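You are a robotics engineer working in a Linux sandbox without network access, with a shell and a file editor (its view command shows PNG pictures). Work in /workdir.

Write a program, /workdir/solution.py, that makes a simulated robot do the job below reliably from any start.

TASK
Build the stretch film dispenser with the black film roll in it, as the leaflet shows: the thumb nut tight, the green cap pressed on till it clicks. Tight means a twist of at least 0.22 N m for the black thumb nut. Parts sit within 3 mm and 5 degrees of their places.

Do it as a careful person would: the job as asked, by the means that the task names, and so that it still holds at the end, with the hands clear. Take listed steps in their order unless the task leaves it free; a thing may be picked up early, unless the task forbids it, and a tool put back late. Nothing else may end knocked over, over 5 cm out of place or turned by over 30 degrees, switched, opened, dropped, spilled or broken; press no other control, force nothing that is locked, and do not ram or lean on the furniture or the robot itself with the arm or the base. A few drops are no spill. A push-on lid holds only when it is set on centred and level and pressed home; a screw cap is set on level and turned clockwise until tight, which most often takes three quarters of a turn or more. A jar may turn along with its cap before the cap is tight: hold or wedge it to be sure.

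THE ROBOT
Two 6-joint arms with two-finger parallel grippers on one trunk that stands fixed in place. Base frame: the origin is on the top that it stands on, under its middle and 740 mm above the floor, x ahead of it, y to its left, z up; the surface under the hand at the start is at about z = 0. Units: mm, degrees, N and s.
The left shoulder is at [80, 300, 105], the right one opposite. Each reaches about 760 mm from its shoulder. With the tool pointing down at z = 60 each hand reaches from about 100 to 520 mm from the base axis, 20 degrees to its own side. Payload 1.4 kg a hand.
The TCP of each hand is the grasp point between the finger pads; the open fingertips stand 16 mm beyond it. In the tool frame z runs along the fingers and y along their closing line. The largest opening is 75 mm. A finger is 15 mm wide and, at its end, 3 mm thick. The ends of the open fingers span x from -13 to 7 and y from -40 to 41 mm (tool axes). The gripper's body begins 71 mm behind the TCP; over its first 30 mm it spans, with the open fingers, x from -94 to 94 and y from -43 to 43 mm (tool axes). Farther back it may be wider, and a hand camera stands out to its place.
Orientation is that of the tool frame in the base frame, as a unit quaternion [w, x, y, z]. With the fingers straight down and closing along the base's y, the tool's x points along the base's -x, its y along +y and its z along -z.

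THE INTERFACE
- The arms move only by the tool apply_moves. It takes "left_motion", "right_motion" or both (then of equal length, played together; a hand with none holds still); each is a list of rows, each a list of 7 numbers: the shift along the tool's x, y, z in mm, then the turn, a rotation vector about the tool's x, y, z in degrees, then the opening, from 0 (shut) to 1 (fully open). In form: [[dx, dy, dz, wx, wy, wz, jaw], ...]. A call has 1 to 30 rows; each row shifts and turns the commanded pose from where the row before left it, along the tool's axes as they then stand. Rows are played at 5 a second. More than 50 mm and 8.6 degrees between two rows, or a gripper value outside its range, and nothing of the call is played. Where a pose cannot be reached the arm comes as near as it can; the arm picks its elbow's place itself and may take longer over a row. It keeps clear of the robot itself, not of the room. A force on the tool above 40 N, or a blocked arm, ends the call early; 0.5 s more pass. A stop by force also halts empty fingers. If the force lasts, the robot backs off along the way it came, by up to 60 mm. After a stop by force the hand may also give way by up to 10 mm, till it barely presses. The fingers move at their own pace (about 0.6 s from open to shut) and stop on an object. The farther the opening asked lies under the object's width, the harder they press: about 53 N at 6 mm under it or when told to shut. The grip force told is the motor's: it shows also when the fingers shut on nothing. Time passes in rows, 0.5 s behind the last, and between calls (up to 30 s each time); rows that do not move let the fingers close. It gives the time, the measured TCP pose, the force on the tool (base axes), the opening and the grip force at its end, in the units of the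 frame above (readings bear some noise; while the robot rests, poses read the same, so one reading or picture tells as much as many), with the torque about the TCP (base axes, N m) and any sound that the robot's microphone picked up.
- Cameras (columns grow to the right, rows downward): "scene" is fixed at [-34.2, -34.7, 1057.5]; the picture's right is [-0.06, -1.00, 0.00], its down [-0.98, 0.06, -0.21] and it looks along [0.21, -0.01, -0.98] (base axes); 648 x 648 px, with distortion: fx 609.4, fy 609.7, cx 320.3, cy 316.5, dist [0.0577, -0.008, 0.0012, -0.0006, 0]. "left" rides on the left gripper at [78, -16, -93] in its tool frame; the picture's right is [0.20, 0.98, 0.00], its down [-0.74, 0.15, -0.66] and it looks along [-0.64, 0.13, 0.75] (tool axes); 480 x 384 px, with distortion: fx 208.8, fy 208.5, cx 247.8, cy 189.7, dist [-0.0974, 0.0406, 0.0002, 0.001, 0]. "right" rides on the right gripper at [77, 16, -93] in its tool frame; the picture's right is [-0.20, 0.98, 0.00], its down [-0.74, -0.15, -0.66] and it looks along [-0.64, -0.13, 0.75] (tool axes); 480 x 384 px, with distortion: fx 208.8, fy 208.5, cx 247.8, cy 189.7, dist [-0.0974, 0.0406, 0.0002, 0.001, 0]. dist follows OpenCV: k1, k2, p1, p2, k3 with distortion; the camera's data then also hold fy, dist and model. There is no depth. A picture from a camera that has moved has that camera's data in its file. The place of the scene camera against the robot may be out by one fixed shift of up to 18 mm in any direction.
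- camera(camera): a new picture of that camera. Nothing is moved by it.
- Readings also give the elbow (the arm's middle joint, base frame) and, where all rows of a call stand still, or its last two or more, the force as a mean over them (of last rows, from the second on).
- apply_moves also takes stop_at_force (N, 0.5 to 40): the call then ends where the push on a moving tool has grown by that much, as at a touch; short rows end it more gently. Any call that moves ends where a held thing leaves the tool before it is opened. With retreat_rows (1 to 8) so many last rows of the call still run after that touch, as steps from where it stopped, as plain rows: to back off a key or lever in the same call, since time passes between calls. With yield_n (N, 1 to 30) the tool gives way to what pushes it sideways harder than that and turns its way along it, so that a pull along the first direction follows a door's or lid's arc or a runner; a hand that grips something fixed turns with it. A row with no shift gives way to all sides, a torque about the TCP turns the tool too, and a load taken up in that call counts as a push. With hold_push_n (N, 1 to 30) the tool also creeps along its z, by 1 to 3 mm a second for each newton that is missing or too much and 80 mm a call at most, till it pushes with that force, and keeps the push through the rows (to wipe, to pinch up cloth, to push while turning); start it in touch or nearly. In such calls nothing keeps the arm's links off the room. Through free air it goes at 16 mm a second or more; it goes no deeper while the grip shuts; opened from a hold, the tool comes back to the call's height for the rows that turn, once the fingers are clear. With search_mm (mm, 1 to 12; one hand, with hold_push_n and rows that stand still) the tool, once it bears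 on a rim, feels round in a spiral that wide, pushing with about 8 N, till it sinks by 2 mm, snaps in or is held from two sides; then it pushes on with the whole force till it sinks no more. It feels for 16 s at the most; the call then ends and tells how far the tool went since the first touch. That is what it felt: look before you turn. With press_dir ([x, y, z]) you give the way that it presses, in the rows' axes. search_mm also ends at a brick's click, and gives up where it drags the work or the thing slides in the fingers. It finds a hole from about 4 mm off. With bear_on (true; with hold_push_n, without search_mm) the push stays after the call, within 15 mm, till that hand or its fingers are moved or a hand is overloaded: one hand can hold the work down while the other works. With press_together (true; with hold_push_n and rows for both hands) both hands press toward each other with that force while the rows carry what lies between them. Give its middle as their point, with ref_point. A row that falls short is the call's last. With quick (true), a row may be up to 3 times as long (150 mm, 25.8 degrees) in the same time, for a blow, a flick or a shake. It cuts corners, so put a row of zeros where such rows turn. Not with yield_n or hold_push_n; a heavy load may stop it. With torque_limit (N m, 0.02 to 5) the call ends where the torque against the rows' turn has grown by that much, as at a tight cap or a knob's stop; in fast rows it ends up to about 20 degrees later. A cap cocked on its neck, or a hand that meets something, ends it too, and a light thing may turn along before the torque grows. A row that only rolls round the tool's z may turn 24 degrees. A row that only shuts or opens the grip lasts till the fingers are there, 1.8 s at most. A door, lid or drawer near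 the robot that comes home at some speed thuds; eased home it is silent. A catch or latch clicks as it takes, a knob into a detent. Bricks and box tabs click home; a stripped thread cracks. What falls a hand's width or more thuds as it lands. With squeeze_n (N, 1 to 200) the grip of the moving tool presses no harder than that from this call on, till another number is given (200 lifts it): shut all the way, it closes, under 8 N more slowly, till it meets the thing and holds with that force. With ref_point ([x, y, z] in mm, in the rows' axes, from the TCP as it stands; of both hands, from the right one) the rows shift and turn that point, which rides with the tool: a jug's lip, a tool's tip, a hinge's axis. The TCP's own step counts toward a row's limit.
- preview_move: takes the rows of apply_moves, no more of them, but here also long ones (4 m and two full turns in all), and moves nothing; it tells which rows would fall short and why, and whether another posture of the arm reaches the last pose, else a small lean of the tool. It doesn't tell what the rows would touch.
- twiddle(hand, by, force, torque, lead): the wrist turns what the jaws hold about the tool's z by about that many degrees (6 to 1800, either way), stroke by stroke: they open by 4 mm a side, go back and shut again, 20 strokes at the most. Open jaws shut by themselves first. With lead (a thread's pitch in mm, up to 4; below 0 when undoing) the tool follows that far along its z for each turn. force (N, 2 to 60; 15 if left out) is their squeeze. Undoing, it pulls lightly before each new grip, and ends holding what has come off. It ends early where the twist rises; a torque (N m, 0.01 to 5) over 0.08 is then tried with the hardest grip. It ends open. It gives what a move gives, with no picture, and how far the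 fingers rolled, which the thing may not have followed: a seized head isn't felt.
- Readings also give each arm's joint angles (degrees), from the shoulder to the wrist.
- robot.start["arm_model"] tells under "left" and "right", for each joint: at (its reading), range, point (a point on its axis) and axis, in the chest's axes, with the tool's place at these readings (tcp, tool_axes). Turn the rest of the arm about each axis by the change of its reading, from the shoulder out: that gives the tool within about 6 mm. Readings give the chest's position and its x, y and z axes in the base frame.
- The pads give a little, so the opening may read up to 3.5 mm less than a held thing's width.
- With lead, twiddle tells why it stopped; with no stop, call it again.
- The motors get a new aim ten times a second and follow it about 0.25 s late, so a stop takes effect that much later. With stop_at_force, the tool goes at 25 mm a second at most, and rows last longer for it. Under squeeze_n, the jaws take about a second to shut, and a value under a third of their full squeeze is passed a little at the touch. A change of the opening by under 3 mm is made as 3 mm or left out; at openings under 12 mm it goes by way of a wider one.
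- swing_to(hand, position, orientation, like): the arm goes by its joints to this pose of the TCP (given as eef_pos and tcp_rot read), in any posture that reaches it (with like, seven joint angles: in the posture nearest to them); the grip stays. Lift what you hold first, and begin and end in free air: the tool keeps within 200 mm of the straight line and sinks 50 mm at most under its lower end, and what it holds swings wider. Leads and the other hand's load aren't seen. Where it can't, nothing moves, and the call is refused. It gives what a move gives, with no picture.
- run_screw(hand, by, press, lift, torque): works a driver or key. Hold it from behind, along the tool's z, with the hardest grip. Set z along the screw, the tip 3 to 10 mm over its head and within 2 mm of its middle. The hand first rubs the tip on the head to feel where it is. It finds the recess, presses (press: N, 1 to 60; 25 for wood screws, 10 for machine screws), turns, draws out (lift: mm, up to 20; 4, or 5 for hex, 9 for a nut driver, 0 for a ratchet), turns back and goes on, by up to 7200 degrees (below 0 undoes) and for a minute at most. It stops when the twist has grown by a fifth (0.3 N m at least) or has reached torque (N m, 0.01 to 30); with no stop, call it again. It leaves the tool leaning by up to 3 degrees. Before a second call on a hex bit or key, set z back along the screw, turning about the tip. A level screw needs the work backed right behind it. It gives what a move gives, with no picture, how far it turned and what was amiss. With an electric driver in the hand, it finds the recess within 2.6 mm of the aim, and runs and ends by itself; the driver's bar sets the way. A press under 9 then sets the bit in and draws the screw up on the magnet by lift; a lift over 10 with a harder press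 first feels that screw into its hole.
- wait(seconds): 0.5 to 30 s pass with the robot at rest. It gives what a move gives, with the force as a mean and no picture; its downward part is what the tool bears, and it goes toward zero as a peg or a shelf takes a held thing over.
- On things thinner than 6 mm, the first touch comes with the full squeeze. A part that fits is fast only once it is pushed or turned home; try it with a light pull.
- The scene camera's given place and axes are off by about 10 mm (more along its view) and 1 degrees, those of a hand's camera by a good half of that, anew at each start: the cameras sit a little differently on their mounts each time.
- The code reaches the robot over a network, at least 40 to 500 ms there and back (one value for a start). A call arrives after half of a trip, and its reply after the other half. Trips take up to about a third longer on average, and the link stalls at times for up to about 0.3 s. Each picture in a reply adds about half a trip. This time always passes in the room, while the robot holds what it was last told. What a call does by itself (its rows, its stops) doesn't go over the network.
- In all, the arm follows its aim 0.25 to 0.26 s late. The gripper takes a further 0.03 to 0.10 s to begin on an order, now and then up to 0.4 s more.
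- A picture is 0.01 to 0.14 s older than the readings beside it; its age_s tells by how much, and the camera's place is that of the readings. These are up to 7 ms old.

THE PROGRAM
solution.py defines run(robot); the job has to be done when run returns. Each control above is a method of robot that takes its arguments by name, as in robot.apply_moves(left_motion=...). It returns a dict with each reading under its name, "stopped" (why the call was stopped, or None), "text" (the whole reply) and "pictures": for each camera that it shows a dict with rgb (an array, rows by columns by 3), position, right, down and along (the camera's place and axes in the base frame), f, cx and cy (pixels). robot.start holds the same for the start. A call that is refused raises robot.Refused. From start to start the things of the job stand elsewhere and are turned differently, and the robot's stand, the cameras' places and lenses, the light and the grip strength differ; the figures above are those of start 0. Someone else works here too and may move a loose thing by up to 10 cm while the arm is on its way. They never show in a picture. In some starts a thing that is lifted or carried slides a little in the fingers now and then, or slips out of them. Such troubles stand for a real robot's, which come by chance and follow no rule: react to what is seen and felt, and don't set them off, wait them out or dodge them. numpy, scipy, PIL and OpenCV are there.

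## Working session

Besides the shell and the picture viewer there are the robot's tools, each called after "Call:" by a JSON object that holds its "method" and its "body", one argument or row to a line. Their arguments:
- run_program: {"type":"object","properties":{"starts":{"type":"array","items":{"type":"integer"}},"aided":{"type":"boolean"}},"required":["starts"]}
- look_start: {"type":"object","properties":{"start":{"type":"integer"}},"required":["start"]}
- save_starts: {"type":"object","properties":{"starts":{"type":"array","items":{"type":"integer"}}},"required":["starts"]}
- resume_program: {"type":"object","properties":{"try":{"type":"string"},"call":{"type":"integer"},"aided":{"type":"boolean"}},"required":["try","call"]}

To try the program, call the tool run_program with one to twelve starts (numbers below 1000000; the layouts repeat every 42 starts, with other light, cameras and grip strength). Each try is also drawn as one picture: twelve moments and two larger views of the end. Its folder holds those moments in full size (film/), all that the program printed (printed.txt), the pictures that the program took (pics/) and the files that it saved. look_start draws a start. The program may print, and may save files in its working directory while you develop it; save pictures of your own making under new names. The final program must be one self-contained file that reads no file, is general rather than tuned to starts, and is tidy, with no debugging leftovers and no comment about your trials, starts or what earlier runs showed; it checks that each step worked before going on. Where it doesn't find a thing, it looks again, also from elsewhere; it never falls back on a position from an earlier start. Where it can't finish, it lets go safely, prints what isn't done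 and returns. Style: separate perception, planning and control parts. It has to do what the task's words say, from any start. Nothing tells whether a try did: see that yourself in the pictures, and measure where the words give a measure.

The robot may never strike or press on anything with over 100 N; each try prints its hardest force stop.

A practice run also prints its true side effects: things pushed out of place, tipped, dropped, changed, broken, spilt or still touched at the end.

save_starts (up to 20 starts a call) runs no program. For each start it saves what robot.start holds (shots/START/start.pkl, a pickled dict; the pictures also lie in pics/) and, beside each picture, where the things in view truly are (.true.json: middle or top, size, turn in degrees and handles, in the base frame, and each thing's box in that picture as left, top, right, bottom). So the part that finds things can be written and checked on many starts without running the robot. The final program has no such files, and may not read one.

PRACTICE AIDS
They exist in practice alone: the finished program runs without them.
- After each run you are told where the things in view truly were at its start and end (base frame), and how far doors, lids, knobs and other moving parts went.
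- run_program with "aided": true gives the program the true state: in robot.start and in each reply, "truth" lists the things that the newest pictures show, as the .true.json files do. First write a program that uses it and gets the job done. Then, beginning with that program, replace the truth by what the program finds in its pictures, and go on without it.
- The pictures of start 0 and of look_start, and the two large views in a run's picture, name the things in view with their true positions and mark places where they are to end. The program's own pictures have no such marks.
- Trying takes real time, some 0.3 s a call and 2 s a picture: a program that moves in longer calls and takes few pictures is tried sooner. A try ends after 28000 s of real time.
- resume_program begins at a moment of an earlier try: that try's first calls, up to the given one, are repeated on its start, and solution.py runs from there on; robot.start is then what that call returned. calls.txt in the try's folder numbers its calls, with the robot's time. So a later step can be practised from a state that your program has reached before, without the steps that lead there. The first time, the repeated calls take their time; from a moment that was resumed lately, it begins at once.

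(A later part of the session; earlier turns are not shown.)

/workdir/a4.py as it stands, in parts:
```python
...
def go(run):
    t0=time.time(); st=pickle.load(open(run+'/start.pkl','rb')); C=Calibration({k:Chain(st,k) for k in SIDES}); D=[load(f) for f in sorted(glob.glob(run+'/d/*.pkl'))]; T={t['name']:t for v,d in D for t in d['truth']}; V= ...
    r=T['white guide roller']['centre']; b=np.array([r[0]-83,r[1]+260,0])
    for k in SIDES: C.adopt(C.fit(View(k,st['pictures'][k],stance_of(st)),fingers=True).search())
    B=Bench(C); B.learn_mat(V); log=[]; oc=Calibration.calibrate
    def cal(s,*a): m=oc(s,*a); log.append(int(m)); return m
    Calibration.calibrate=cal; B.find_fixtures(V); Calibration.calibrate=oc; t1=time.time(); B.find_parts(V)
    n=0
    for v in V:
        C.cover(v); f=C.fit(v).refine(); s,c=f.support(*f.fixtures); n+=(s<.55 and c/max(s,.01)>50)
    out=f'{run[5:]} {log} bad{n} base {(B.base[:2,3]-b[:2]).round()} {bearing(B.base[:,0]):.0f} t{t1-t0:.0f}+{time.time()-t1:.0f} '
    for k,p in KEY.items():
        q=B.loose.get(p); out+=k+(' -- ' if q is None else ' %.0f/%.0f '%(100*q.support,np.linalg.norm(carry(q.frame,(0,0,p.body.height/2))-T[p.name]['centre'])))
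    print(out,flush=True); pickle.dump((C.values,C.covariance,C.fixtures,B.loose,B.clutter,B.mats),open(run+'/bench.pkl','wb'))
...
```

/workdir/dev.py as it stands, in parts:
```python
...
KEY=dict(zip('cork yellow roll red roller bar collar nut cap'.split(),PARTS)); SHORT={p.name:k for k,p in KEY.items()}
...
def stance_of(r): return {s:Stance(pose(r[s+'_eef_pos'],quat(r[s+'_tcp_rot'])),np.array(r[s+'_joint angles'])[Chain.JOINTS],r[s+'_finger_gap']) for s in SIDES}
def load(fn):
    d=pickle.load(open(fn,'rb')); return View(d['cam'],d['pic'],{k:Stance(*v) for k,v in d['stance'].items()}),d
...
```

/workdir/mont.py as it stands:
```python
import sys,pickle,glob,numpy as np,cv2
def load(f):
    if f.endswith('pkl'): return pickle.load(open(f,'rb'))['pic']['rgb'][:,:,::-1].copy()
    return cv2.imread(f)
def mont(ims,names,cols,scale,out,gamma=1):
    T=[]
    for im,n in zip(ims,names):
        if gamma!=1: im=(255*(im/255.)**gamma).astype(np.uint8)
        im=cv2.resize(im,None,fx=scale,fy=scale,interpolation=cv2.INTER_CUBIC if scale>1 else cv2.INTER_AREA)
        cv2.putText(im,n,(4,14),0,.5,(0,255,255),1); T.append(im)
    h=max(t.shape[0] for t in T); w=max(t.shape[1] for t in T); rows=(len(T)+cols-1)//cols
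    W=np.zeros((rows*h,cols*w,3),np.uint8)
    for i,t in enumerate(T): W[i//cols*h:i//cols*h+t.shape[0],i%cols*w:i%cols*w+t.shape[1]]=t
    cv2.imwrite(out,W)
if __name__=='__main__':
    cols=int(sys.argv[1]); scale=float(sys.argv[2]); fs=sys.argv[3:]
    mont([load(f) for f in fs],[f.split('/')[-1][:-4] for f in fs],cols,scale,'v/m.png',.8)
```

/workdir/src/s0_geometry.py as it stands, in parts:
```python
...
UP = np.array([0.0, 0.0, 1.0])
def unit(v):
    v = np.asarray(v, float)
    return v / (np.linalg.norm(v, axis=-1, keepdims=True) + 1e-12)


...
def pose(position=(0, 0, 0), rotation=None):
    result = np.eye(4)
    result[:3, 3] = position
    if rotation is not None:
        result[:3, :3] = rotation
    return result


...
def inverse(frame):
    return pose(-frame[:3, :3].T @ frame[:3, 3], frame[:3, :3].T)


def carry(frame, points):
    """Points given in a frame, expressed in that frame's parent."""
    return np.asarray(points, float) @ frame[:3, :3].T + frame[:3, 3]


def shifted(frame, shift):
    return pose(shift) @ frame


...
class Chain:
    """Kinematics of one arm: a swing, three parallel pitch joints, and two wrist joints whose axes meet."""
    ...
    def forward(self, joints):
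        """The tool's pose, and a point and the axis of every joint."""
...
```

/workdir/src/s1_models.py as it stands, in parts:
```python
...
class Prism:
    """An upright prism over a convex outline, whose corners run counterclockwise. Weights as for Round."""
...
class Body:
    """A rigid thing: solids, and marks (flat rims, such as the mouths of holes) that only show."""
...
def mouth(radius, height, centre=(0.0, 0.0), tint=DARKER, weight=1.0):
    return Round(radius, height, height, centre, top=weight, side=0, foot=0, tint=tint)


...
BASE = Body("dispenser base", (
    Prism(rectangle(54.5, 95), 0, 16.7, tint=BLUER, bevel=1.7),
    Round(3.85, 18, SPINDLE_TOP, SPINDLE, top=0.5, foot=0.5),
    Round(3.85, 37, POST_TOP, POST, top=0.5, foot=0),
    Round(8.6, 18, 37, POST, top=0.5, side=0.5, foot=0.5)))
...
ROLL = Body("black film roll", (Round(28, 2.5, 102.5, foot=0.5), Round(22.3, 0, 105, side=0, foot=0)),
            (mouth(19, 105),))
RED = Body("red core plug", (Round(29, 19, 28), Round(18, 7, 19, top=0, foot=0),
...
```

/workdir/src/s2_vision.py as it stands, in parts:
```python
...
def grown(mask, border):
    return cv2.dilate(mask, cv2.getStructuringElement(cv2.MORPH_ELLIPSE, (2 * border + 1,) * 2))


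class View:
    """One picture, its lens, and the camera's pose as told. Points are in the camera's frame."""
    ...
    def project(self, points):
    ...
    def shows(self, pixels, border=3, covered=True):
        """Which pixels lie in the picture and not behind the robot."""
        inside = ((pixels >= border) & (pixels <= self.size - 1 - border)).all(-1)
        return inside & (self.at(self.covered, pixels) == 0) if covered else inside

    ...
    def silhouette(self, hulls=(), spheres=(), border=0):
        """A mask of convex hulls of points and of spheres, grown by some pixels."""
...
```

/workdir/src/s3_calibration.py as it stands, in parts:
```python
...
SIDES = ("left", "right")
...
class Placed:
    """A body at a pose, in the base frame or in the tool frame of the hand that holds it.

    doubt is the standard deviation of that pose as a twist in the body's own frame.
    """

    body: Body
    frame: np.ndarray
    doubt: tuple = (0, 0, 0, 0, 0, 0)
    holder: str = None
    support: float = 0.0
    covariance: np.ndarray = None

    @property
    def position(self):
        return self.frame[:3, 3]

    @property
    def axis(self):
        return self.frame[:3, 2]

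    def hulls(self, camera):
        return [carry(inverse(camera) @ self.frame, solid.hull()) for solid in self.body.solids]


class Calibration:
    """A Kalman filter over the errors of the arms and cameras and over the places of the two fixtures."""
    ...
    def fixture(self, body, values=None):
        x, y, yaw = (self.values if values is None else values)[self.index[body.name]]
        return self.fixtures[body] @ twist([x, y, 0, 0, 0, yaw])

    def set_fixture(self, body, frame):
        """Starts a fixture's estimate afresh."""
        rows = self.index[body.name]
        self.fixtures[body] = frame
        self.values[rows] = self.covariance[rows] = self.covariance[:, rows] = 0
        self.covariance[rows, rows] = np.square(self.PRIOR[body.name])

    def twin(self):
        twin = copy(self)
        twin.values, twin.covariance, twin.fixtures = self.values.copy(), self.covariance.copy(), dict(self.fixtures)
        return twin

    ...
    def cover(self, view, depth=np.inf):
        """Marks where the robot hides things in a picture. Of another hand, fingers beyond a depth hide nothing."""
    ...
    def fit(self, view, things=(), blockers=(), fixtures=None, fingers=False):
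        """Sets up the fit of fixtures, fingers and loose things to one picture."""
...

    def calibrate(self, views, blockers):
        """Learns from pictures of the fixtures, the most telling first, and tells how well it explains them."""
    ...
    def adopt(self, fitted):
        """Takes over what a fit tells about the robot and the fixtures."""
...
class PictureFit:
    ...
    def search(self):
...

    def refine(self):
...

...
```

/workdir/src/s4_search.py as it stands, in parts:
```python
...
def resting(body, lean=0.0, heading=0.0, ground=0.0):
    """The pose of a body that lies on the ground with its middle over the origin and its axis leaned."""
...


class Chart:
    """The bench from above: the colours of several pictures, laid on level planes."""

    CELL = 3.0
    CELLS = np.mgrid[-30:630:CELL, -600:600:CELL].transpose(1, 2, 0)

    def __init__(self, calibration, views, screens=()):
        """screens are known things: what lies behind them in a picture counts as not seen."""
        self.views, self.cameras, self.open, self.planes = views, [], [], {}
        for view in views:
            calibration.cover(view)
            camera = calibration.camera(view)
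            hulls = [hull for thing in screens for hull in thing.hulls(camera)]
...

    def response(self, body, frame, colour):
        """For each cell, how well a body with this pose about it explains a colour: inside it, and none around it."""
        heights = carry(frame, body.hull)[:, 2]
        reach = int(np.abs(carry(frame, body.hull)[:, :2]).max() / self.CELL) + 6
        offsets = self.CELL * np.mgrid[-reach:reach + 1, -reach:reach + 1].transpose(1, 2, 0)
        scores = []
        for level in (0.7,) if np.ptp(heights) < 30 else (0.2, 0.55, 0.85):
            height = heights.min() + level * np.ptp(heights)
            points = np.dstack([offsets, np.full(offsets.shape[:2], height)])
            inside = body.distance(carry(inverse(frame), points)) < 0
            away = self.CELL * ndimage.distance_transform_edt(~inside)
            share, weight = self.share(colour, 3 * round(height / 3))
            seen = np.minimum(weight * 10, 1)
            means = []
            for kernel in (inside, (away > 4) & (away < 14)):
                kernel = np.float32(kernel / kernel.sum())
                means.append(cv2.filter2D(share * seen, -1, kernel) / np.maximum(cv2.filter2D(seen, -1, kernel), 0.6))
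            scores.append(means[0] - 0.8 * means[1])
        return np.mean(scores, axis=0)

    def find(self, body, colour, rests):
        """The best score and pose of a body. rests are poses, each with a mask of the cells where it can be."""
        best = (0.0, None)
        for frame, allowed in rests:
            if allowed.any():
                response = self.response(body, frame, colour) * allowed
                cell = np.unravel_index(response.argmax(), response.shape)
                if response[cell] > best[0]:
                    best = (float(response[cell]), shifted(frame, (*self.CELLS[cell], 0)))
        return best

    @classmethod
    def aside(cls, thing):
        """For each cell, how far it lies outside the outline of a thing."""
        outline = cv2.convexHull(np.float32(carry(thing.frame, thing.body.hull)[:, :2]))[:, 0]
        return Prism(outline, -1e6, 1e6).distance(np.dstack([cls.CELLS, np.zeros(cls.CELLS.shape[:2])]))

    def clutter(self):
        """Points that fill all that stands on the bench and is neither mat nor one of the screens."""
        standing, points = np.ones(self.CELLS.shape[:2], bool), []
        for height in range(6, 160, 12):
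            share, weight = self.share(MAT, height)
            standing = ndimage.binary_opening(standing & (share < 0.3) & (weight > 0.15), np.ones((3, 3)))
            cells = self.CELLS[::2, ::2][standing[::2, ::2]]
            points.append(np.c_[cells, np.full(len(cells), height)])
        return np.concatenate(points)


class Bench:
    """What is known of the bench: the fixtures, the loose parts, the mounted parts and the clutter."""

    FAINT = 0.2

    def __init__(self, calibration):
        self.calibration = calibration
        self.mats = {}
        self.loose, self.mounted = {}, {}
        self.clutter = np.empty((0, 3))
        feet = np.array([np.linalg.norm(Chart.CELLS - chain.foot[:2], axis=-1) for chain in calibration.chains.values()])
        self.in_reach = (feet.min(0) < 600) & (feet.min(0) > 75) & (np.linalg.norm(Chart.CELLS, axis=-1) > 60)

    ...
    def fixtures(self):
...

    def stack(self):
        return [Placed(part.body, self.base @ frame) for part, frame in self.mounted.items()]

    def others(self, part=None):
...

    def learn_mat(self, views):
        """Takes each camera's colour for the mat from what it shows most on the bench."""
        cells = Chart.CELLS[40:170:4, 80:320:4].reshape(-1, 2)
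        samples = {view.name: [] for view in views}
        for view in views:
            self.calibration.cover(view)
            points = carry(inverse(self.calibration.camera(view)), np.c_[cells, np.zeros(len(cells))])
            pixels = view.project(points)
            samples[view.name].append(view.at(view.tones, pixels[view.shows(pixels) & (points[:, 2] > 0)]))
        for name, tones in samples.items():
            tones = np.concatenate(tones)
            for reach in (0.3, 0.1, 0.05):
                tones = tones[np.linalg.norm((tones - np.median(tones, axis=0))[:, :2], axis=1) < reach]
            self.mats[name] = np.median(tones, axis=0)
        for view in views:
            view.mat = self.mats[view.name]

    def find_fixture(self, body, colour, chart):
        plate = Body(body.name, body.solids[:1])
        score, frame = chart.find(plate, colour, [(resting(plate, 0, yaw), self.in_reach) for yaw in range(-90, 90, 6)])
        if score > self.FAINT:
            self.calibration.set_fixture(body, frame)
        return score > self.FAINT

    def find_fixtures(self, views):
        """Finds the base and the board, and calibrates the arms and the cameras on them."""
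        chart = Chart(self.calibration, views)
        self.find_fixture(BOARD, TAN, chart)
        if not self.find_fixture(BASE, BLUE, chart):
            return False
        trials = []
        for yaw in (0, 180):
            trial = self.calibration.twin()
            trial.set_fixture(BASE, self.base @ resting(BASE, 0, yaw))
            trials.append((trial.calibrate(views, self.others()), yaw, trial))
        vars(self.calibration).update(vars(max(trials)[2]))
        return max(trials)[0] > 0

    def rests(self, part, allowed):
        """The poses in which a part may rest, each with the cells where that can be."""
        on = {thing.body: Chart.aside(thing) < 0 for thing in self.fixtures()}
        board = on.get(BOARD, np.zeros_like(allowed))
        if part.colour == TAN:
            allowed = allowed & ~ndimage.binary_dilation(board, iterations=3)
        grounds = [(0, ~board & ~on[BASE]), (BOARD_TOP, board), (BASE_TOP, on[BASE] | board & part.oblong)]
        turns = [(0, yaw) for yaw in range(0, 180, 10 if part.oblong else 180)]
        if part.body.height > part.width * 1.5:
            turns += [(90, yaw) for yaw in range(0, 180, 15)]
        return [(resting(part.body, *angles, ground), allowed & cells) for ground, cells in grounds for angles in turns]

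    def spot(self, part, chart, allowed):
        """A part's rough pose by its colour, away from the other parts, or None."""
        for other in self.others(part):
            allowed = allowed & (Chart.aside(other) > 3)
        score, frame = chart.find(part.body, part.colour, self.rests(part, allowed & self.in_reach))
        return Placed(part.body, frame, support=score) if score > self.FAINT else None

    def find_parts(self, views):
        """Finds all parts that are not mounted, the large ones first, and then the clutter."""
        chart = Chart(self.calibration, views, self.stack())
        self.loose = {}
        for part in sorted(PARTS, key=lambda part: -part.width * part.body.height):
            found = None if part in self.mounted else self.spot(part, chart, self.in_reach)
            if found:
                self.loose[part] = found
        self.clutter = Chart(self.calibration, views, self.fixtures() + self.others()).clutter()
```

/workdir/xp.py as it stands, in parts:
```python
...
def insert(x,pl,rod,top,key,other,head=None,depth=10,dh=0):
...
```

```bash
cd /workdir; python3 - <<'E'
s=open('src/s4_search.py').read()
a=s.index('    def response(self'); b=s.index('    def clutter(self)')
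s=s[:a]+'''    def response(self, body, frame, colour):
        """For each cell, how well a body with this pose about it explains a colour: inside it, and none around it."""
        hull = carry(frame, body.hull)
        reach = int(np.abs(hull[:, :2]).max() / self.CELL) + 6
        aside = Placed(body, frame).aside(self.CELL * np.mgrid[-reach:reach + 1, -reach:reach + 1].transpose(1, 2, 0))
        kernels = [np.float32(kernel / kernel.sum()) for kernel in (aside < 0, (aside > 3) & (aside < 13))]
        low, tall, scores = hull[:, 2].min(), np.ptp(hull[:, 2]), []
        for level in (0.6,) if tall < 40 else (0.2, 0.55, 0.85):
            share, weight = self.share(colour, 3 * round((low + level * tall) / 3))
            seen = np.minimum(weight * 10, 1)
            inside, around = (cv2.filter2D(share * seen, -1, kernel) / np.maximum(cv2.filter2D(seen, -1, kernel), 0.6)
                              for kernel in kernels)
            scores.append(inside * (1 - around))
        return np.mean(scores, axis=0)

    def match(self, thing, colour):
        """From 0 to 1, how well a thing's silhouettes match a colour in the pictures."""
        total = weight = 0
        for view, camera, shown in zip(self.views, self.cameras, self.open):
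            distance = np.linalg.norm(camera[:3, 3] - thing.middle)
            slack = int(np.ceil(5 * view.focal[0] / distance))
            inside = view.silhouette(thing.hulls(camera))
            if inside.any():
                x, y, width, height = cv2.boundingRect(grown(inside, 3 * slack + 2))
                window = np.s_[y:y + height, x:x + width]
                inside, seen, likeness = inside[window], shown[window], (view.likeness(colour) * shown)[window]
                means = []
                for kernel in map(np.float32, (inside, grown(inside, 2 * slack + 1) - grown(inside, 1))):
                    sums = [cv2.matchTemplate(np.pad(image, slack), kernel, cv2.TM_CCORR) for image in (likeness, seen)]
                    means.append(sums[0] / np.maximum(sums[1], 5))
                worth = min(2 * view.focal[0] / distance, 1.2) ** 2 * seen[inside > 0].mean() ** 2
                total += worth * (means[0] * (1 - means[1]) ** 2).max()
                weight += worth
        return total / (weight + 0.05)

    def find(self, body, colour, rests):
        """The body at its likeliest pose, or None. rests are poses, each with a mask of the cells where it can be."""
        peaks = []
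        for frame, allowed in rests:
            if allowed.any():
                response = self.response(body, frame, colour) * allowed
                for cell in np.argwhere((response > 0.12) & (response == ndimage.maximum_filter(response, 11))):
                    peaks.append((response[tuple(cell)], Placed(body, shifted(frame, (*self.CELLS[tuple(cell)], 0)))))
        things = [thing for _, thing in sorted(peaks, key=lambda peak: -peak[0])[:6]]
        things = [replace(thing, support=self.match(thing, colour)) for thing in things]
        return max(things, key=lambda thing: thing.support, default=None)

'''+s[b:]
a=s.index('    def find_fixture(self'); b=s.index('    def find_parts(')
s=s[:a]+'''    def find_fixture(self, body, colour, chart):
        plate = Body(body.name, body.solids[:1])
        found = chart.find(plate, colour, [(resting(plate, 0, yaw), self.in_reach) for yaw in range(-90, 90, 5)])
        if found:
            self.calibration.set_fixture(body, found.frame)
        return found

    def find_fixtures(self, views):
        """Finds the base and the board, and calibrates the arms and the cameras on them."""
        chart = Chart(self.calibration, views)
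        self.find_fixture(BOARD, TAN, chart)
        if not self.find_fixture(BASE, BLUE, chart):
            return False
        trial = self.calibration.twin()
        trial.calibrate(views, [])
        ways = [trial.fixture(BASE), trial.fixture(BASE) @ resting(BASE, 0, 180)]
        for body, frame in ((body, trial.fixture(body)) for body in trial.fixtures):
            if body is BASE:
                frame = max(ways, key=lambda way: sum(
                    trial.fit(view, [Placed(BASE, way)], self.mounted_on(way), []).refine().result.merit for view in views))
            self.calibration.set_fixture(body, frame)
        return self.calibration.calibrate(views, self.stack()) > 0

    def grounds(self, part, allowed):
        """The heights at which a part may rest, each with the cells where that can be."""
        on = {thing.body: thing.aside(Chart.CELLS) < 0 for thing in self.fixtures()}
        board = on.get(BOARD, np.zeros_like(allowed))
        if part.colour == TAN:
            allowed = allowed & ~ndimage.binary_dilation(board, iterations=3)
        levels = ((0, ~board & ~on[BASE]), (BOARD_TOP, board), (BASE_TOP, on[BASE] | board & part.oblong))
        return [(height, allowed & cells) for height, cells in levels]

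    def spot(self, part, chart, allowed):
        """A part's rough pose by its colour, away from the other parts, or None."""
        for other in self.others(part):
            allowed = allowed & (other.aside(Chart.CELLS) > 3)
        grounds, found = self.grounds(part, allowed & self.in_reach), []
        standing = [(0, yaw) for yaw in range(0, 180, 10 if part.oblong else 180)]
        lying = [(90, yaw) for yaw in range(0, 180, 15) if part.body.height > 1.5 * part.width]
        for turns in (standing, lying):
            rests = [(resting(part.body, *angles, height), cells) for height, cells in grounds for angles in turns]
            if all(thing.support < self.PLAIN for thing in found):
                found += filter(None, [chart.find(part.body, part.colour, rests)])
        return max((thing for thing in found if thing.support > self.FAINT), key=lambda thing: thing.support, default=None)

'''+s[b:]
s=s.replace("    FAINT = 0.2\n","    FAINT, PLAIN = 0.15, 0.5\n")
s=s.replace('''    def stack(self):
        return [Placed(part.body, self.base @ frame) for part, frame in self.mounted.items()]
''','''    def mounted_on(self, base):
        return [Placed(part.body, base @ frame) for part, frame in self.mounted.items()]

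    def stack(self):
        return self.mounted_on(self.base)
''')
open('src/s4_search.py','w').write(s)
s=open('src/s3_calibration.py').read()
s=s.replace('''    def hulls(self, camera):''','''    @property
    def middle(self):
        return carry(self.frame, (0, 0, self.body.height / 2))

    def aside(self, places):
        """How far places on the bench lie outside the thing's outline."""
        outline = cv2.convexHull(np.float32(np.round(carry(self.frame, self.body.hull)[:, :2], 2)))[:, 0]
        return Prism(outline, -1e6, 1e6).distance(np.insert(np.asarray(places, float)[..., :2], 2, 0, axis=-1))

    def hulls(self, camera):''')
open('src/s3_calibration.py','w').write(s)
E
sed -i "s/base {(B.base\[:2,3\]-b\[:2\]).round()}/base {(B.base[:2,3]-b[:2]).round()}±{C.doubt(BASE.name)[0]:.0f}/" a4.py
export OMP_NUM_THREADS=1 OPENBLAS_NUM_THREADS=1; time python3 a4.py 'runs/031_*' 'runs/030_start[1236]' 'runs/030_start12' 'runs/030_start37'
```

```text
030_start1 [1075, 1046] bad0 base [8. 8.]±1 1 t16+11 cork 85/8 yellow 86/11 roll 69/14 red 88/18 roller 71/16 bar 80/17 collar 71/13 nut 93/9 cap 85/8 
030_start12 [1074, 1080] bad0 base [2. 4.]±1 1 t18+11 cork 79/6 yellow 83/6 roll 67/9 red 96/1 roller 70/9 bar 80/9 collar 75/10 nut 79/10 cap 85/9 
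030_start2 [1130, 1131] bad0 base [-4.  1.]±1 0 t17+10 cork 82/3 yellow 88/6 roll 64/9 red 72/7 roller 76/3 bar 78/3 collar 60/2 nut 87/3 cap 85/6 
030_start3 [1033, 1098] bad0 base [-7.  8.]±1 1 t17+11 cork 83/16 yellow 90/13 roll 61/24 red 89/12 roller 76/9 bar 81/10 collar 59/5 nut 65/8 cap 65/14 
030_start37 [1175, 1177] bad0 base [-2. -4.]±1 -1 t19+11 cork 80/9 yellow 88/4 roll 55/13 red 94/2 roller 68/10 bar 84/12 collar 52/15 nut 78/9 cap 88/11 
030_start6 [1179, 1180] bad0 base [-4. -5.]±1 -1 t19+10 cork 83/7 yellow 86/8 roll 50/21 red 91/10 roller 77/11 bar 83/10 collar 63/6 nut 80/11 cap 54/14 
031_start0 [1385, 1386] bad0 base [-0.  2.]±1 -0 t16+15 cork 78/4 yellow 88/7 roll 39/4 red 82/3 roller 81/2 bar 82/2 collar 58/3 nut 82/5 cap 75/4 
031_start10 [1289, 1291] bad0 base [3. 6.]±2 1 t20+12 cork 81/12 yellow 86/1 roll 54/8 red 86/13 roller 80/13 bar 80/10 collar 61/11 nut 76/13 cap 92/5 
031_start17 [1329, 1330] bad0 base [5. 1.]±2 -0 t18+11 cork 78/10 yellow 78/6 roll 58/2 red 94/9 roller 73/5 bar 83/6 collar 68/7 nut 83/3 cap 63/3 
031_start14 [1391, 1392] bad0 base [-2. -5.]±1 -2 t17+15 cork 90/3 yellow 92/5 roll 36/580 red 95/8 roller 79/12 bar 80/13 collar 58/9 nut 88/13 cap 44/12 
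031_start21 [1349, 1350] bad1 base [8. 4.]±1 0 t18+12 cork 56/10 yellow 76/8 roll 54/5 red 93/13 roller 79/14 bar 84/18 collar 77/16 nut 90/8 cap 55/10 
031_start26 [1254, 1257] bad0 base [14.  0.]±2 -0 t17+14 cork 85/12 yellow 85/10 roll 38/374 red 92/19 roller 83/14 bar 85/16 collar 57/17 nut 76/16 cap 76/13 
031_start33 [1300, 1301] bad0 base [-5.  4.]±1 1 t18+12 cork 90/9 yellow 90/9 roll 54/19 red 89/8 roller 71/4 bar 86/1 collar 64/5 nut 75/3 cap 83/6 
031_start31 [1188, 1188] bad0 base [-3.  0.]±2 0 t17+14 cork 79/1 yellow 86/7 roll 47/7 red 97/4 roller 77/1 bar 82/2 collar 54/1 nut 87/4 cap 84/4 
031_start7 [1369, 1369] bad0 base [-0.  1.]±2 0 t16+11 cork 88/3 yellow 84/7 roll 60/10 red 89/1 roller 80/2 bar 81/13 collar 62/4 nut 85/3 cap 90/3 
031_start38 [1386, 1387] bad0 base [ 4. -3.]±1 -0 t16+14 cork 79/8 yellow 86/6 roll 48/6 red 96/3 roller 78/7 bar 82/6 collar 58/2 nut 84/6 cap 91/5 
real	3m59.674s
user	7m40.521s
sys	0m3.156s
```

```bash
cd /workdir; cat > a5.py <<'E'
from dev import *
def bench(run):
    st=pickle.load(open(run+'/start.pkl','rb')); C=Calibration({k:Chain(st,k) for k in SIDES}); D=[load(f) for f in sorted(glob.glob(run+'/d/*.pkl'))]; T={t['name']:t for v,d in D for t in d['truth']}; V=[v for v,d in D]
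    B=Bench(C); C.values,C.covariance,C.fixtures,B.loose,B.clutter,B.mats=pickle.load(open(run+'/bench.pkl','rb'))
    for v in V: v.mat=B.mats[v.name]
    return C,B,V,T
if __name__=='__main__':
  ims=[]
  for run in ('runs/031_start14','runs/031_start26'):
    C,B,V,T=bench(run); ch=Chart(C,V); c=np.array(T['black film roll']['centre'],float); c[2]=0
    print(B.loose[KEY['roll']].middle,B.loose[KEY['roll']].axis,ch.match(Placed(ROLL,pose(c+[7,0,0])),BLACK))
    n=0
    for v,cam in zip(V,ch.cameras):
        p=v.project(carry(inverse(cam),c+[0,0,50]))
        if v.shows(p,20) and n<4:
            n+=1; im=np.pad(v.rgb[:,:,::-1],((80,80),(80,80),(0,0))); L=np.pad(v.likeness(BLACK)*(1-.5*v.covered),80); x,y=p.astype(int)
            ims+=[im[y:y+160,x:x+160].astype(np.uint8),np.dstack([L[y:y+160,x:x+160]*255]*3).astype(np.uint8)]
    while n<4: ims+=[ims[-1]*0]*2; n+=1
  mont(ims,['']*16,8,1,'v/a.png',.7); ims=[]
  for run in ('runs/031_start14','runs/031_start31'):
    C,B,V,T=bench(run); ch=Chart(C,V); im=np.dstack([ch.share(MAT,0)[0]*120]*3).astype(np.uint8)
    for p in B.clutter:
        i,j=((p[:2]-Chart.CELLS[0,0])/3).astype(int); im[i:i+2,j:j+2]=cv2.applyColorMap(np.uint8([[p[2]*1.6]]),cv2.COLORMAP_JET)[0,0]
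    ims.append(im[::-1,::-1].copy())
  mont(ims,['']*2,2,1.6,'v/b.png'); a,b=cv2.imread('v/a.png'),cv2.imread('v/b.png'); cv2.imwrite('v/m.png',np.vstack([a,b[:,:1280]]))
E
python3 a5.py
```

```text
[  18.  -462.    52.5] [0. 0. 1.] 0.30305219568231273
[  90. -369.   28.] [0. 1. 0.] 0.25933310676587584
```

View /workdir/v/m.png

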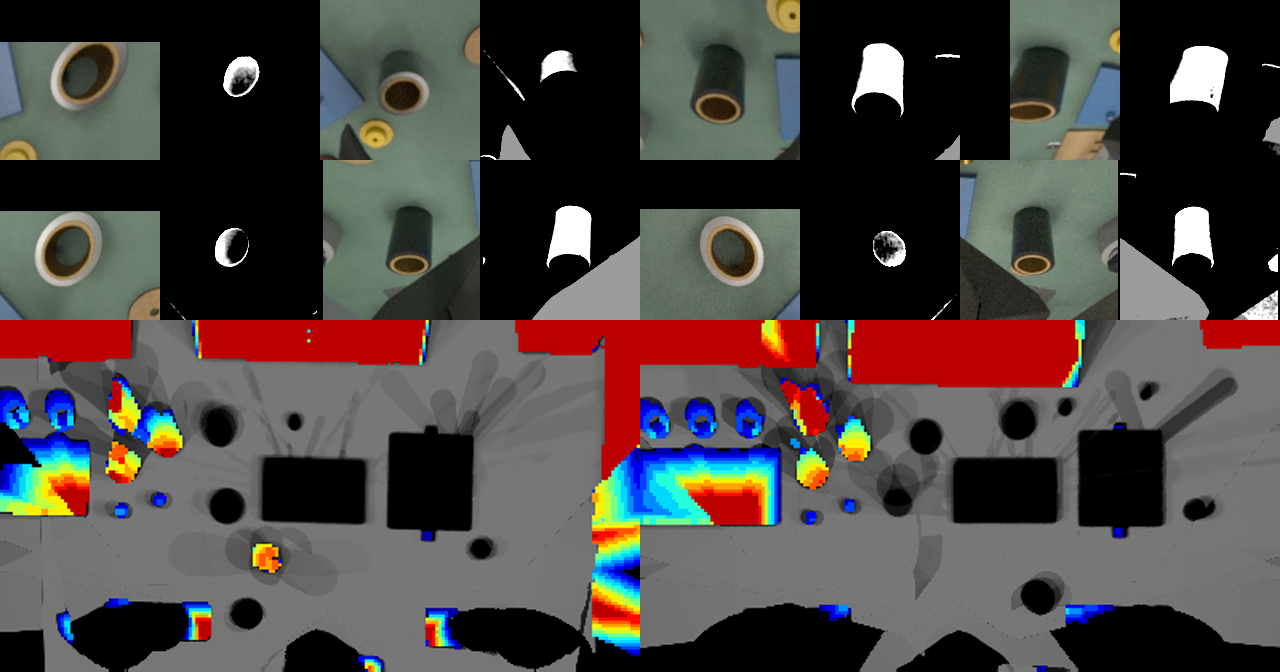

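```bash
cd /workdir; python3 - <<'E'
s=open('src/s4_search.py').read()
s=s.replace('''            inside = view.silhouette(thing.hulls(camera))
            if inside.any():
''','''            inside = view.silhouette(thing.hulls(camera))
            if inside.any():
                shown = shown * (view.silhouette(thing.hulls(camera, thing.body.marks)) == 0)
''')
s=s.replace('''        return total / (weight + 0.05)''','''        return total / (weight + 0.03 * len(self.views))''')
s=s.replace('''        self.in_reach = (feet.min(0) < 600) & (feet.min(0) > 75) & (np.linalg.norm(Chart.CELLS, axis=-1) > 60)''','''        self.off_robot = (feet.min(0) > 115) & (np.linalg.norm(Chart.CELLS, axis=-1) > 65)
        self.in_reach = self.off_robot & (feet.min(0) < 600)''')
s=s.replace('''    def clutter(self):''','''    def clutter(self, allowed):''').replace("standing, points = np.ones(self.CELLS.shape[:2], bool), []","standing, points = allowed, []").replace(".clutter()",".clutter(self.off_robot)")
s=s.replace("np.mgrid[-30:630:CELL","np.mgrid[0:660:CELL").replace("Chart.CELLS[40:170:4","Chart.CELLS[30:160:4")
open('src/s4_search.py','w').write(s)
s=open('src/s3_calibration.py').read()
s=s.replace('''    def hulls(self, camera):
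        return [carry(inverse(camera) @ self.frame, solid.hull()) for solid in self.body.solids]''','''    def hulls(self, camera, items=None):
        """The corners of the body's solids, or of other items of it, in a camera's frame."""
        return [carry(inverse(camera) @ self.frame, item.hull()) for item in (self.body.solids if items is None else items)]''')
open('src/s3_calibration.py','w').write(s)
s=open('src/s1_models.py').read()
s=s.replace("(mouth(19, 105),))","(mouth(19, 105), mouth(28, 102.5, weight=0)))")
open('src/s1_models.py','w').write(s)
E
cat > a6.py <<'E'
from a5 import *
from multiprocessing import Pool
base_err=Calibration.arm_error
def variant(name):
    P=dict(Calibration.PRIOR0)
    extra={'plain':[], 'shift':[4,4,4], 'tcp':[3,3,3], 'links':[3,3], 'wide':[], 'sag':[1,1,1]}[name]
    for k in SIDES: P[k+' arm']=([2.5]*6+[1.5]*3 if name=='wide' else [1.5]*6+[.8]*3)+extra
    def err(self,side,joints,values=None):
        e=(self.values if values is None else values)[self.index[side+' arm']]; read,points,axes=self.chains[side].forward(joints)
        lev=(np.cross(carry(read,self.HAND_MASS_CENTRE)-points,-UP)*axes).sum(1)/300
        sag=np.r_[0,e[6:9]*lev[1:4],0,0]
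        if name=='sag': sag[4:]=e[9:11]*lev[4:]*3; sag[1]+=e[11]*(points[2,0]-points[1,0]*0-60)/200*0+e[11]*np.sin(np.radians(joints[1]))
        T=self.chains[side].forward(joints+e[:6]+sag)[0]
        if name=='shift': T=shifted(T,e[9:])
        if name=='tcp': T=T@pose(e[9:])
        if name=='links': T=shifted(T,e[9]*unit(points[2]-points[1])+e[10]*unit(points[3]-points[2]))
        return T@inverse(read)
    Calibration.PRIOR=P; Calibration.arm_error=err
Calibration.PRIOR0=dict(Calibration.PRIOR)
def go(run):
    variant('plain'); C0,B,V,T=bench(run); st=pickle.load(open(run+'/start.pkl','rb')); r=T['white guide roller']['centre']; b=np.array([r[0]-83,r[1]+260,0]); FX={k:C0.fixture(k) for k in C0.fixtures}; out=run[5:]
    for name in ('plain','wide','shift','tcp','links','sag'):
        variant(name); C=Calibration(C0.chains)
        for k in SIDES: C.adopt(C.fit(View(k,st['pictures'][k],stance_of(st)),fingers=True).search())
        for k,f in FX.items(): C.set_fixture(k,f)
        C.calibrate(V,[]); tr=[]; Z=C.twin(); Z.covariance=Z.covariance*1e-4
        for v in V:
            Z.cover(v); f=Z.fit(v,fingers=v.name in SIDES).refine(); x=f.result.values[len(f.known):][:6]; tr.append(((x/C.TREMOR)**2).sum())
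        out+=f' | {name} {(C.fixture(BASE)[:2,3]-b[:2]).round()} {np.mean(tr):.1f}'
        if name=='wide': ex=C.values[:9].round(1)
    print(out,ex,flush=True)
Pool(2).map(go,['runs/031_start%d'%n for n in (26,21,14,33,10,17)]+['runs/030_start3','runs/030_start1'],1)
E
export OMP_NUM_THREADS=1 OPENBLAS_NUM_THREADS=1; time python3 a6.py
```

```text
031_start26 | plain [14.  0.] 1.7 | wide [14.  0.] 1.7 | shift [14.  1.] 1.7 | tcp [15.  1.] 1.2 | links [15.  0.] 1.7 | sag [14.  1.] 1.6 [ 1.2  0.1 -1.7 -1.   3.6 -0.4  1.2 -0.5 -0.4]
031_start21 | plain [8. 4.] 2.1 | wide [8. 4.] 1.7 | shift [8. 3.] 2.0 | tcp [9. 5.] 1.6 | links [8. 4.] 1.9 | sag [8. 4.] 1.6 [ 0.7 -1.4 -1.2 -0.1  2.  -0.8  2.1 -0.4  0. ]
031_start14 | plain [-2. -5.] 2.5 | wide [-3. -6.] 2.2 | shift [-2. -3.] 2.4 | tcp [-1. -5.] 1.7 | links [-3. -5.] 2.5 | sag [-2. -5.] 2.0 [ 2.4 -1.3 -1.1 -0.1  0.9  1.3  1.9 -0.3 -0.1]
031_start33 | plain [-5.  4.] 4.2 | wide [-6.  4.] 3.5 | shift [-3. -0.] 2.7 | tcp [-4.  4.] 4.3 | links [-5.  4.] 4.1 | sag [-5.  4.] 3.8 [-1.1 -1.9  0.1  4.4  1.2  6.4  1.5  0.1 -0.2]
031_start17 | plain [5. 1.] 5.9 | wide [5. 1.] 5.4 | shift [5. 0.] 4.6 | tcp [7. 2.] 5.0 | links [5. 1.] 5.8 | sag [5. 1.] 5.0 [-1.  -0.3 -1.3  1.8 -0.5  0.6  1.6 -0.3 -0.2]
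031_start10 | plain [3. 6.] 4.2 | wide [1. 7.] 3.4 | shift [3. 4.] 4.3 | tcp [3. 7.] 3.5 | links [2. 6.] 4.2 | sag [1. 6.] 3.2 [-0.1 -0.6 -1.   2.6  2.5 -1.5  2.4 -0.3  0.1]
030_start1 | plain [9. 8.] 1.6 | wide [9. 8.] 1.6 | shift [9. 6.] 1.2 | tcp [9. 8.] 1.4 | links [9. 8.] 1.6 | sag [9. 8.] 1.6 [-1.6 -0.1 -0.3  1.2  0.9 -0.4  0.3 -0.2 -0.5]
030_start3 | plain [-7.  8.] 3.1 | wide [-7.  8.] 3.9 | shift [-6.  6.] 4.2 | tcp [-8.  8.] 2.7 | links [-6.  8.] 4.0 | sag [-7.  8.] 3.1 [-0.6  0.5  0.4  3.8  3.7  1.8 -0.5 -0.3 -0. ]
real	3m13.484s
user	6m13.510s
sys	0m1.205s
```

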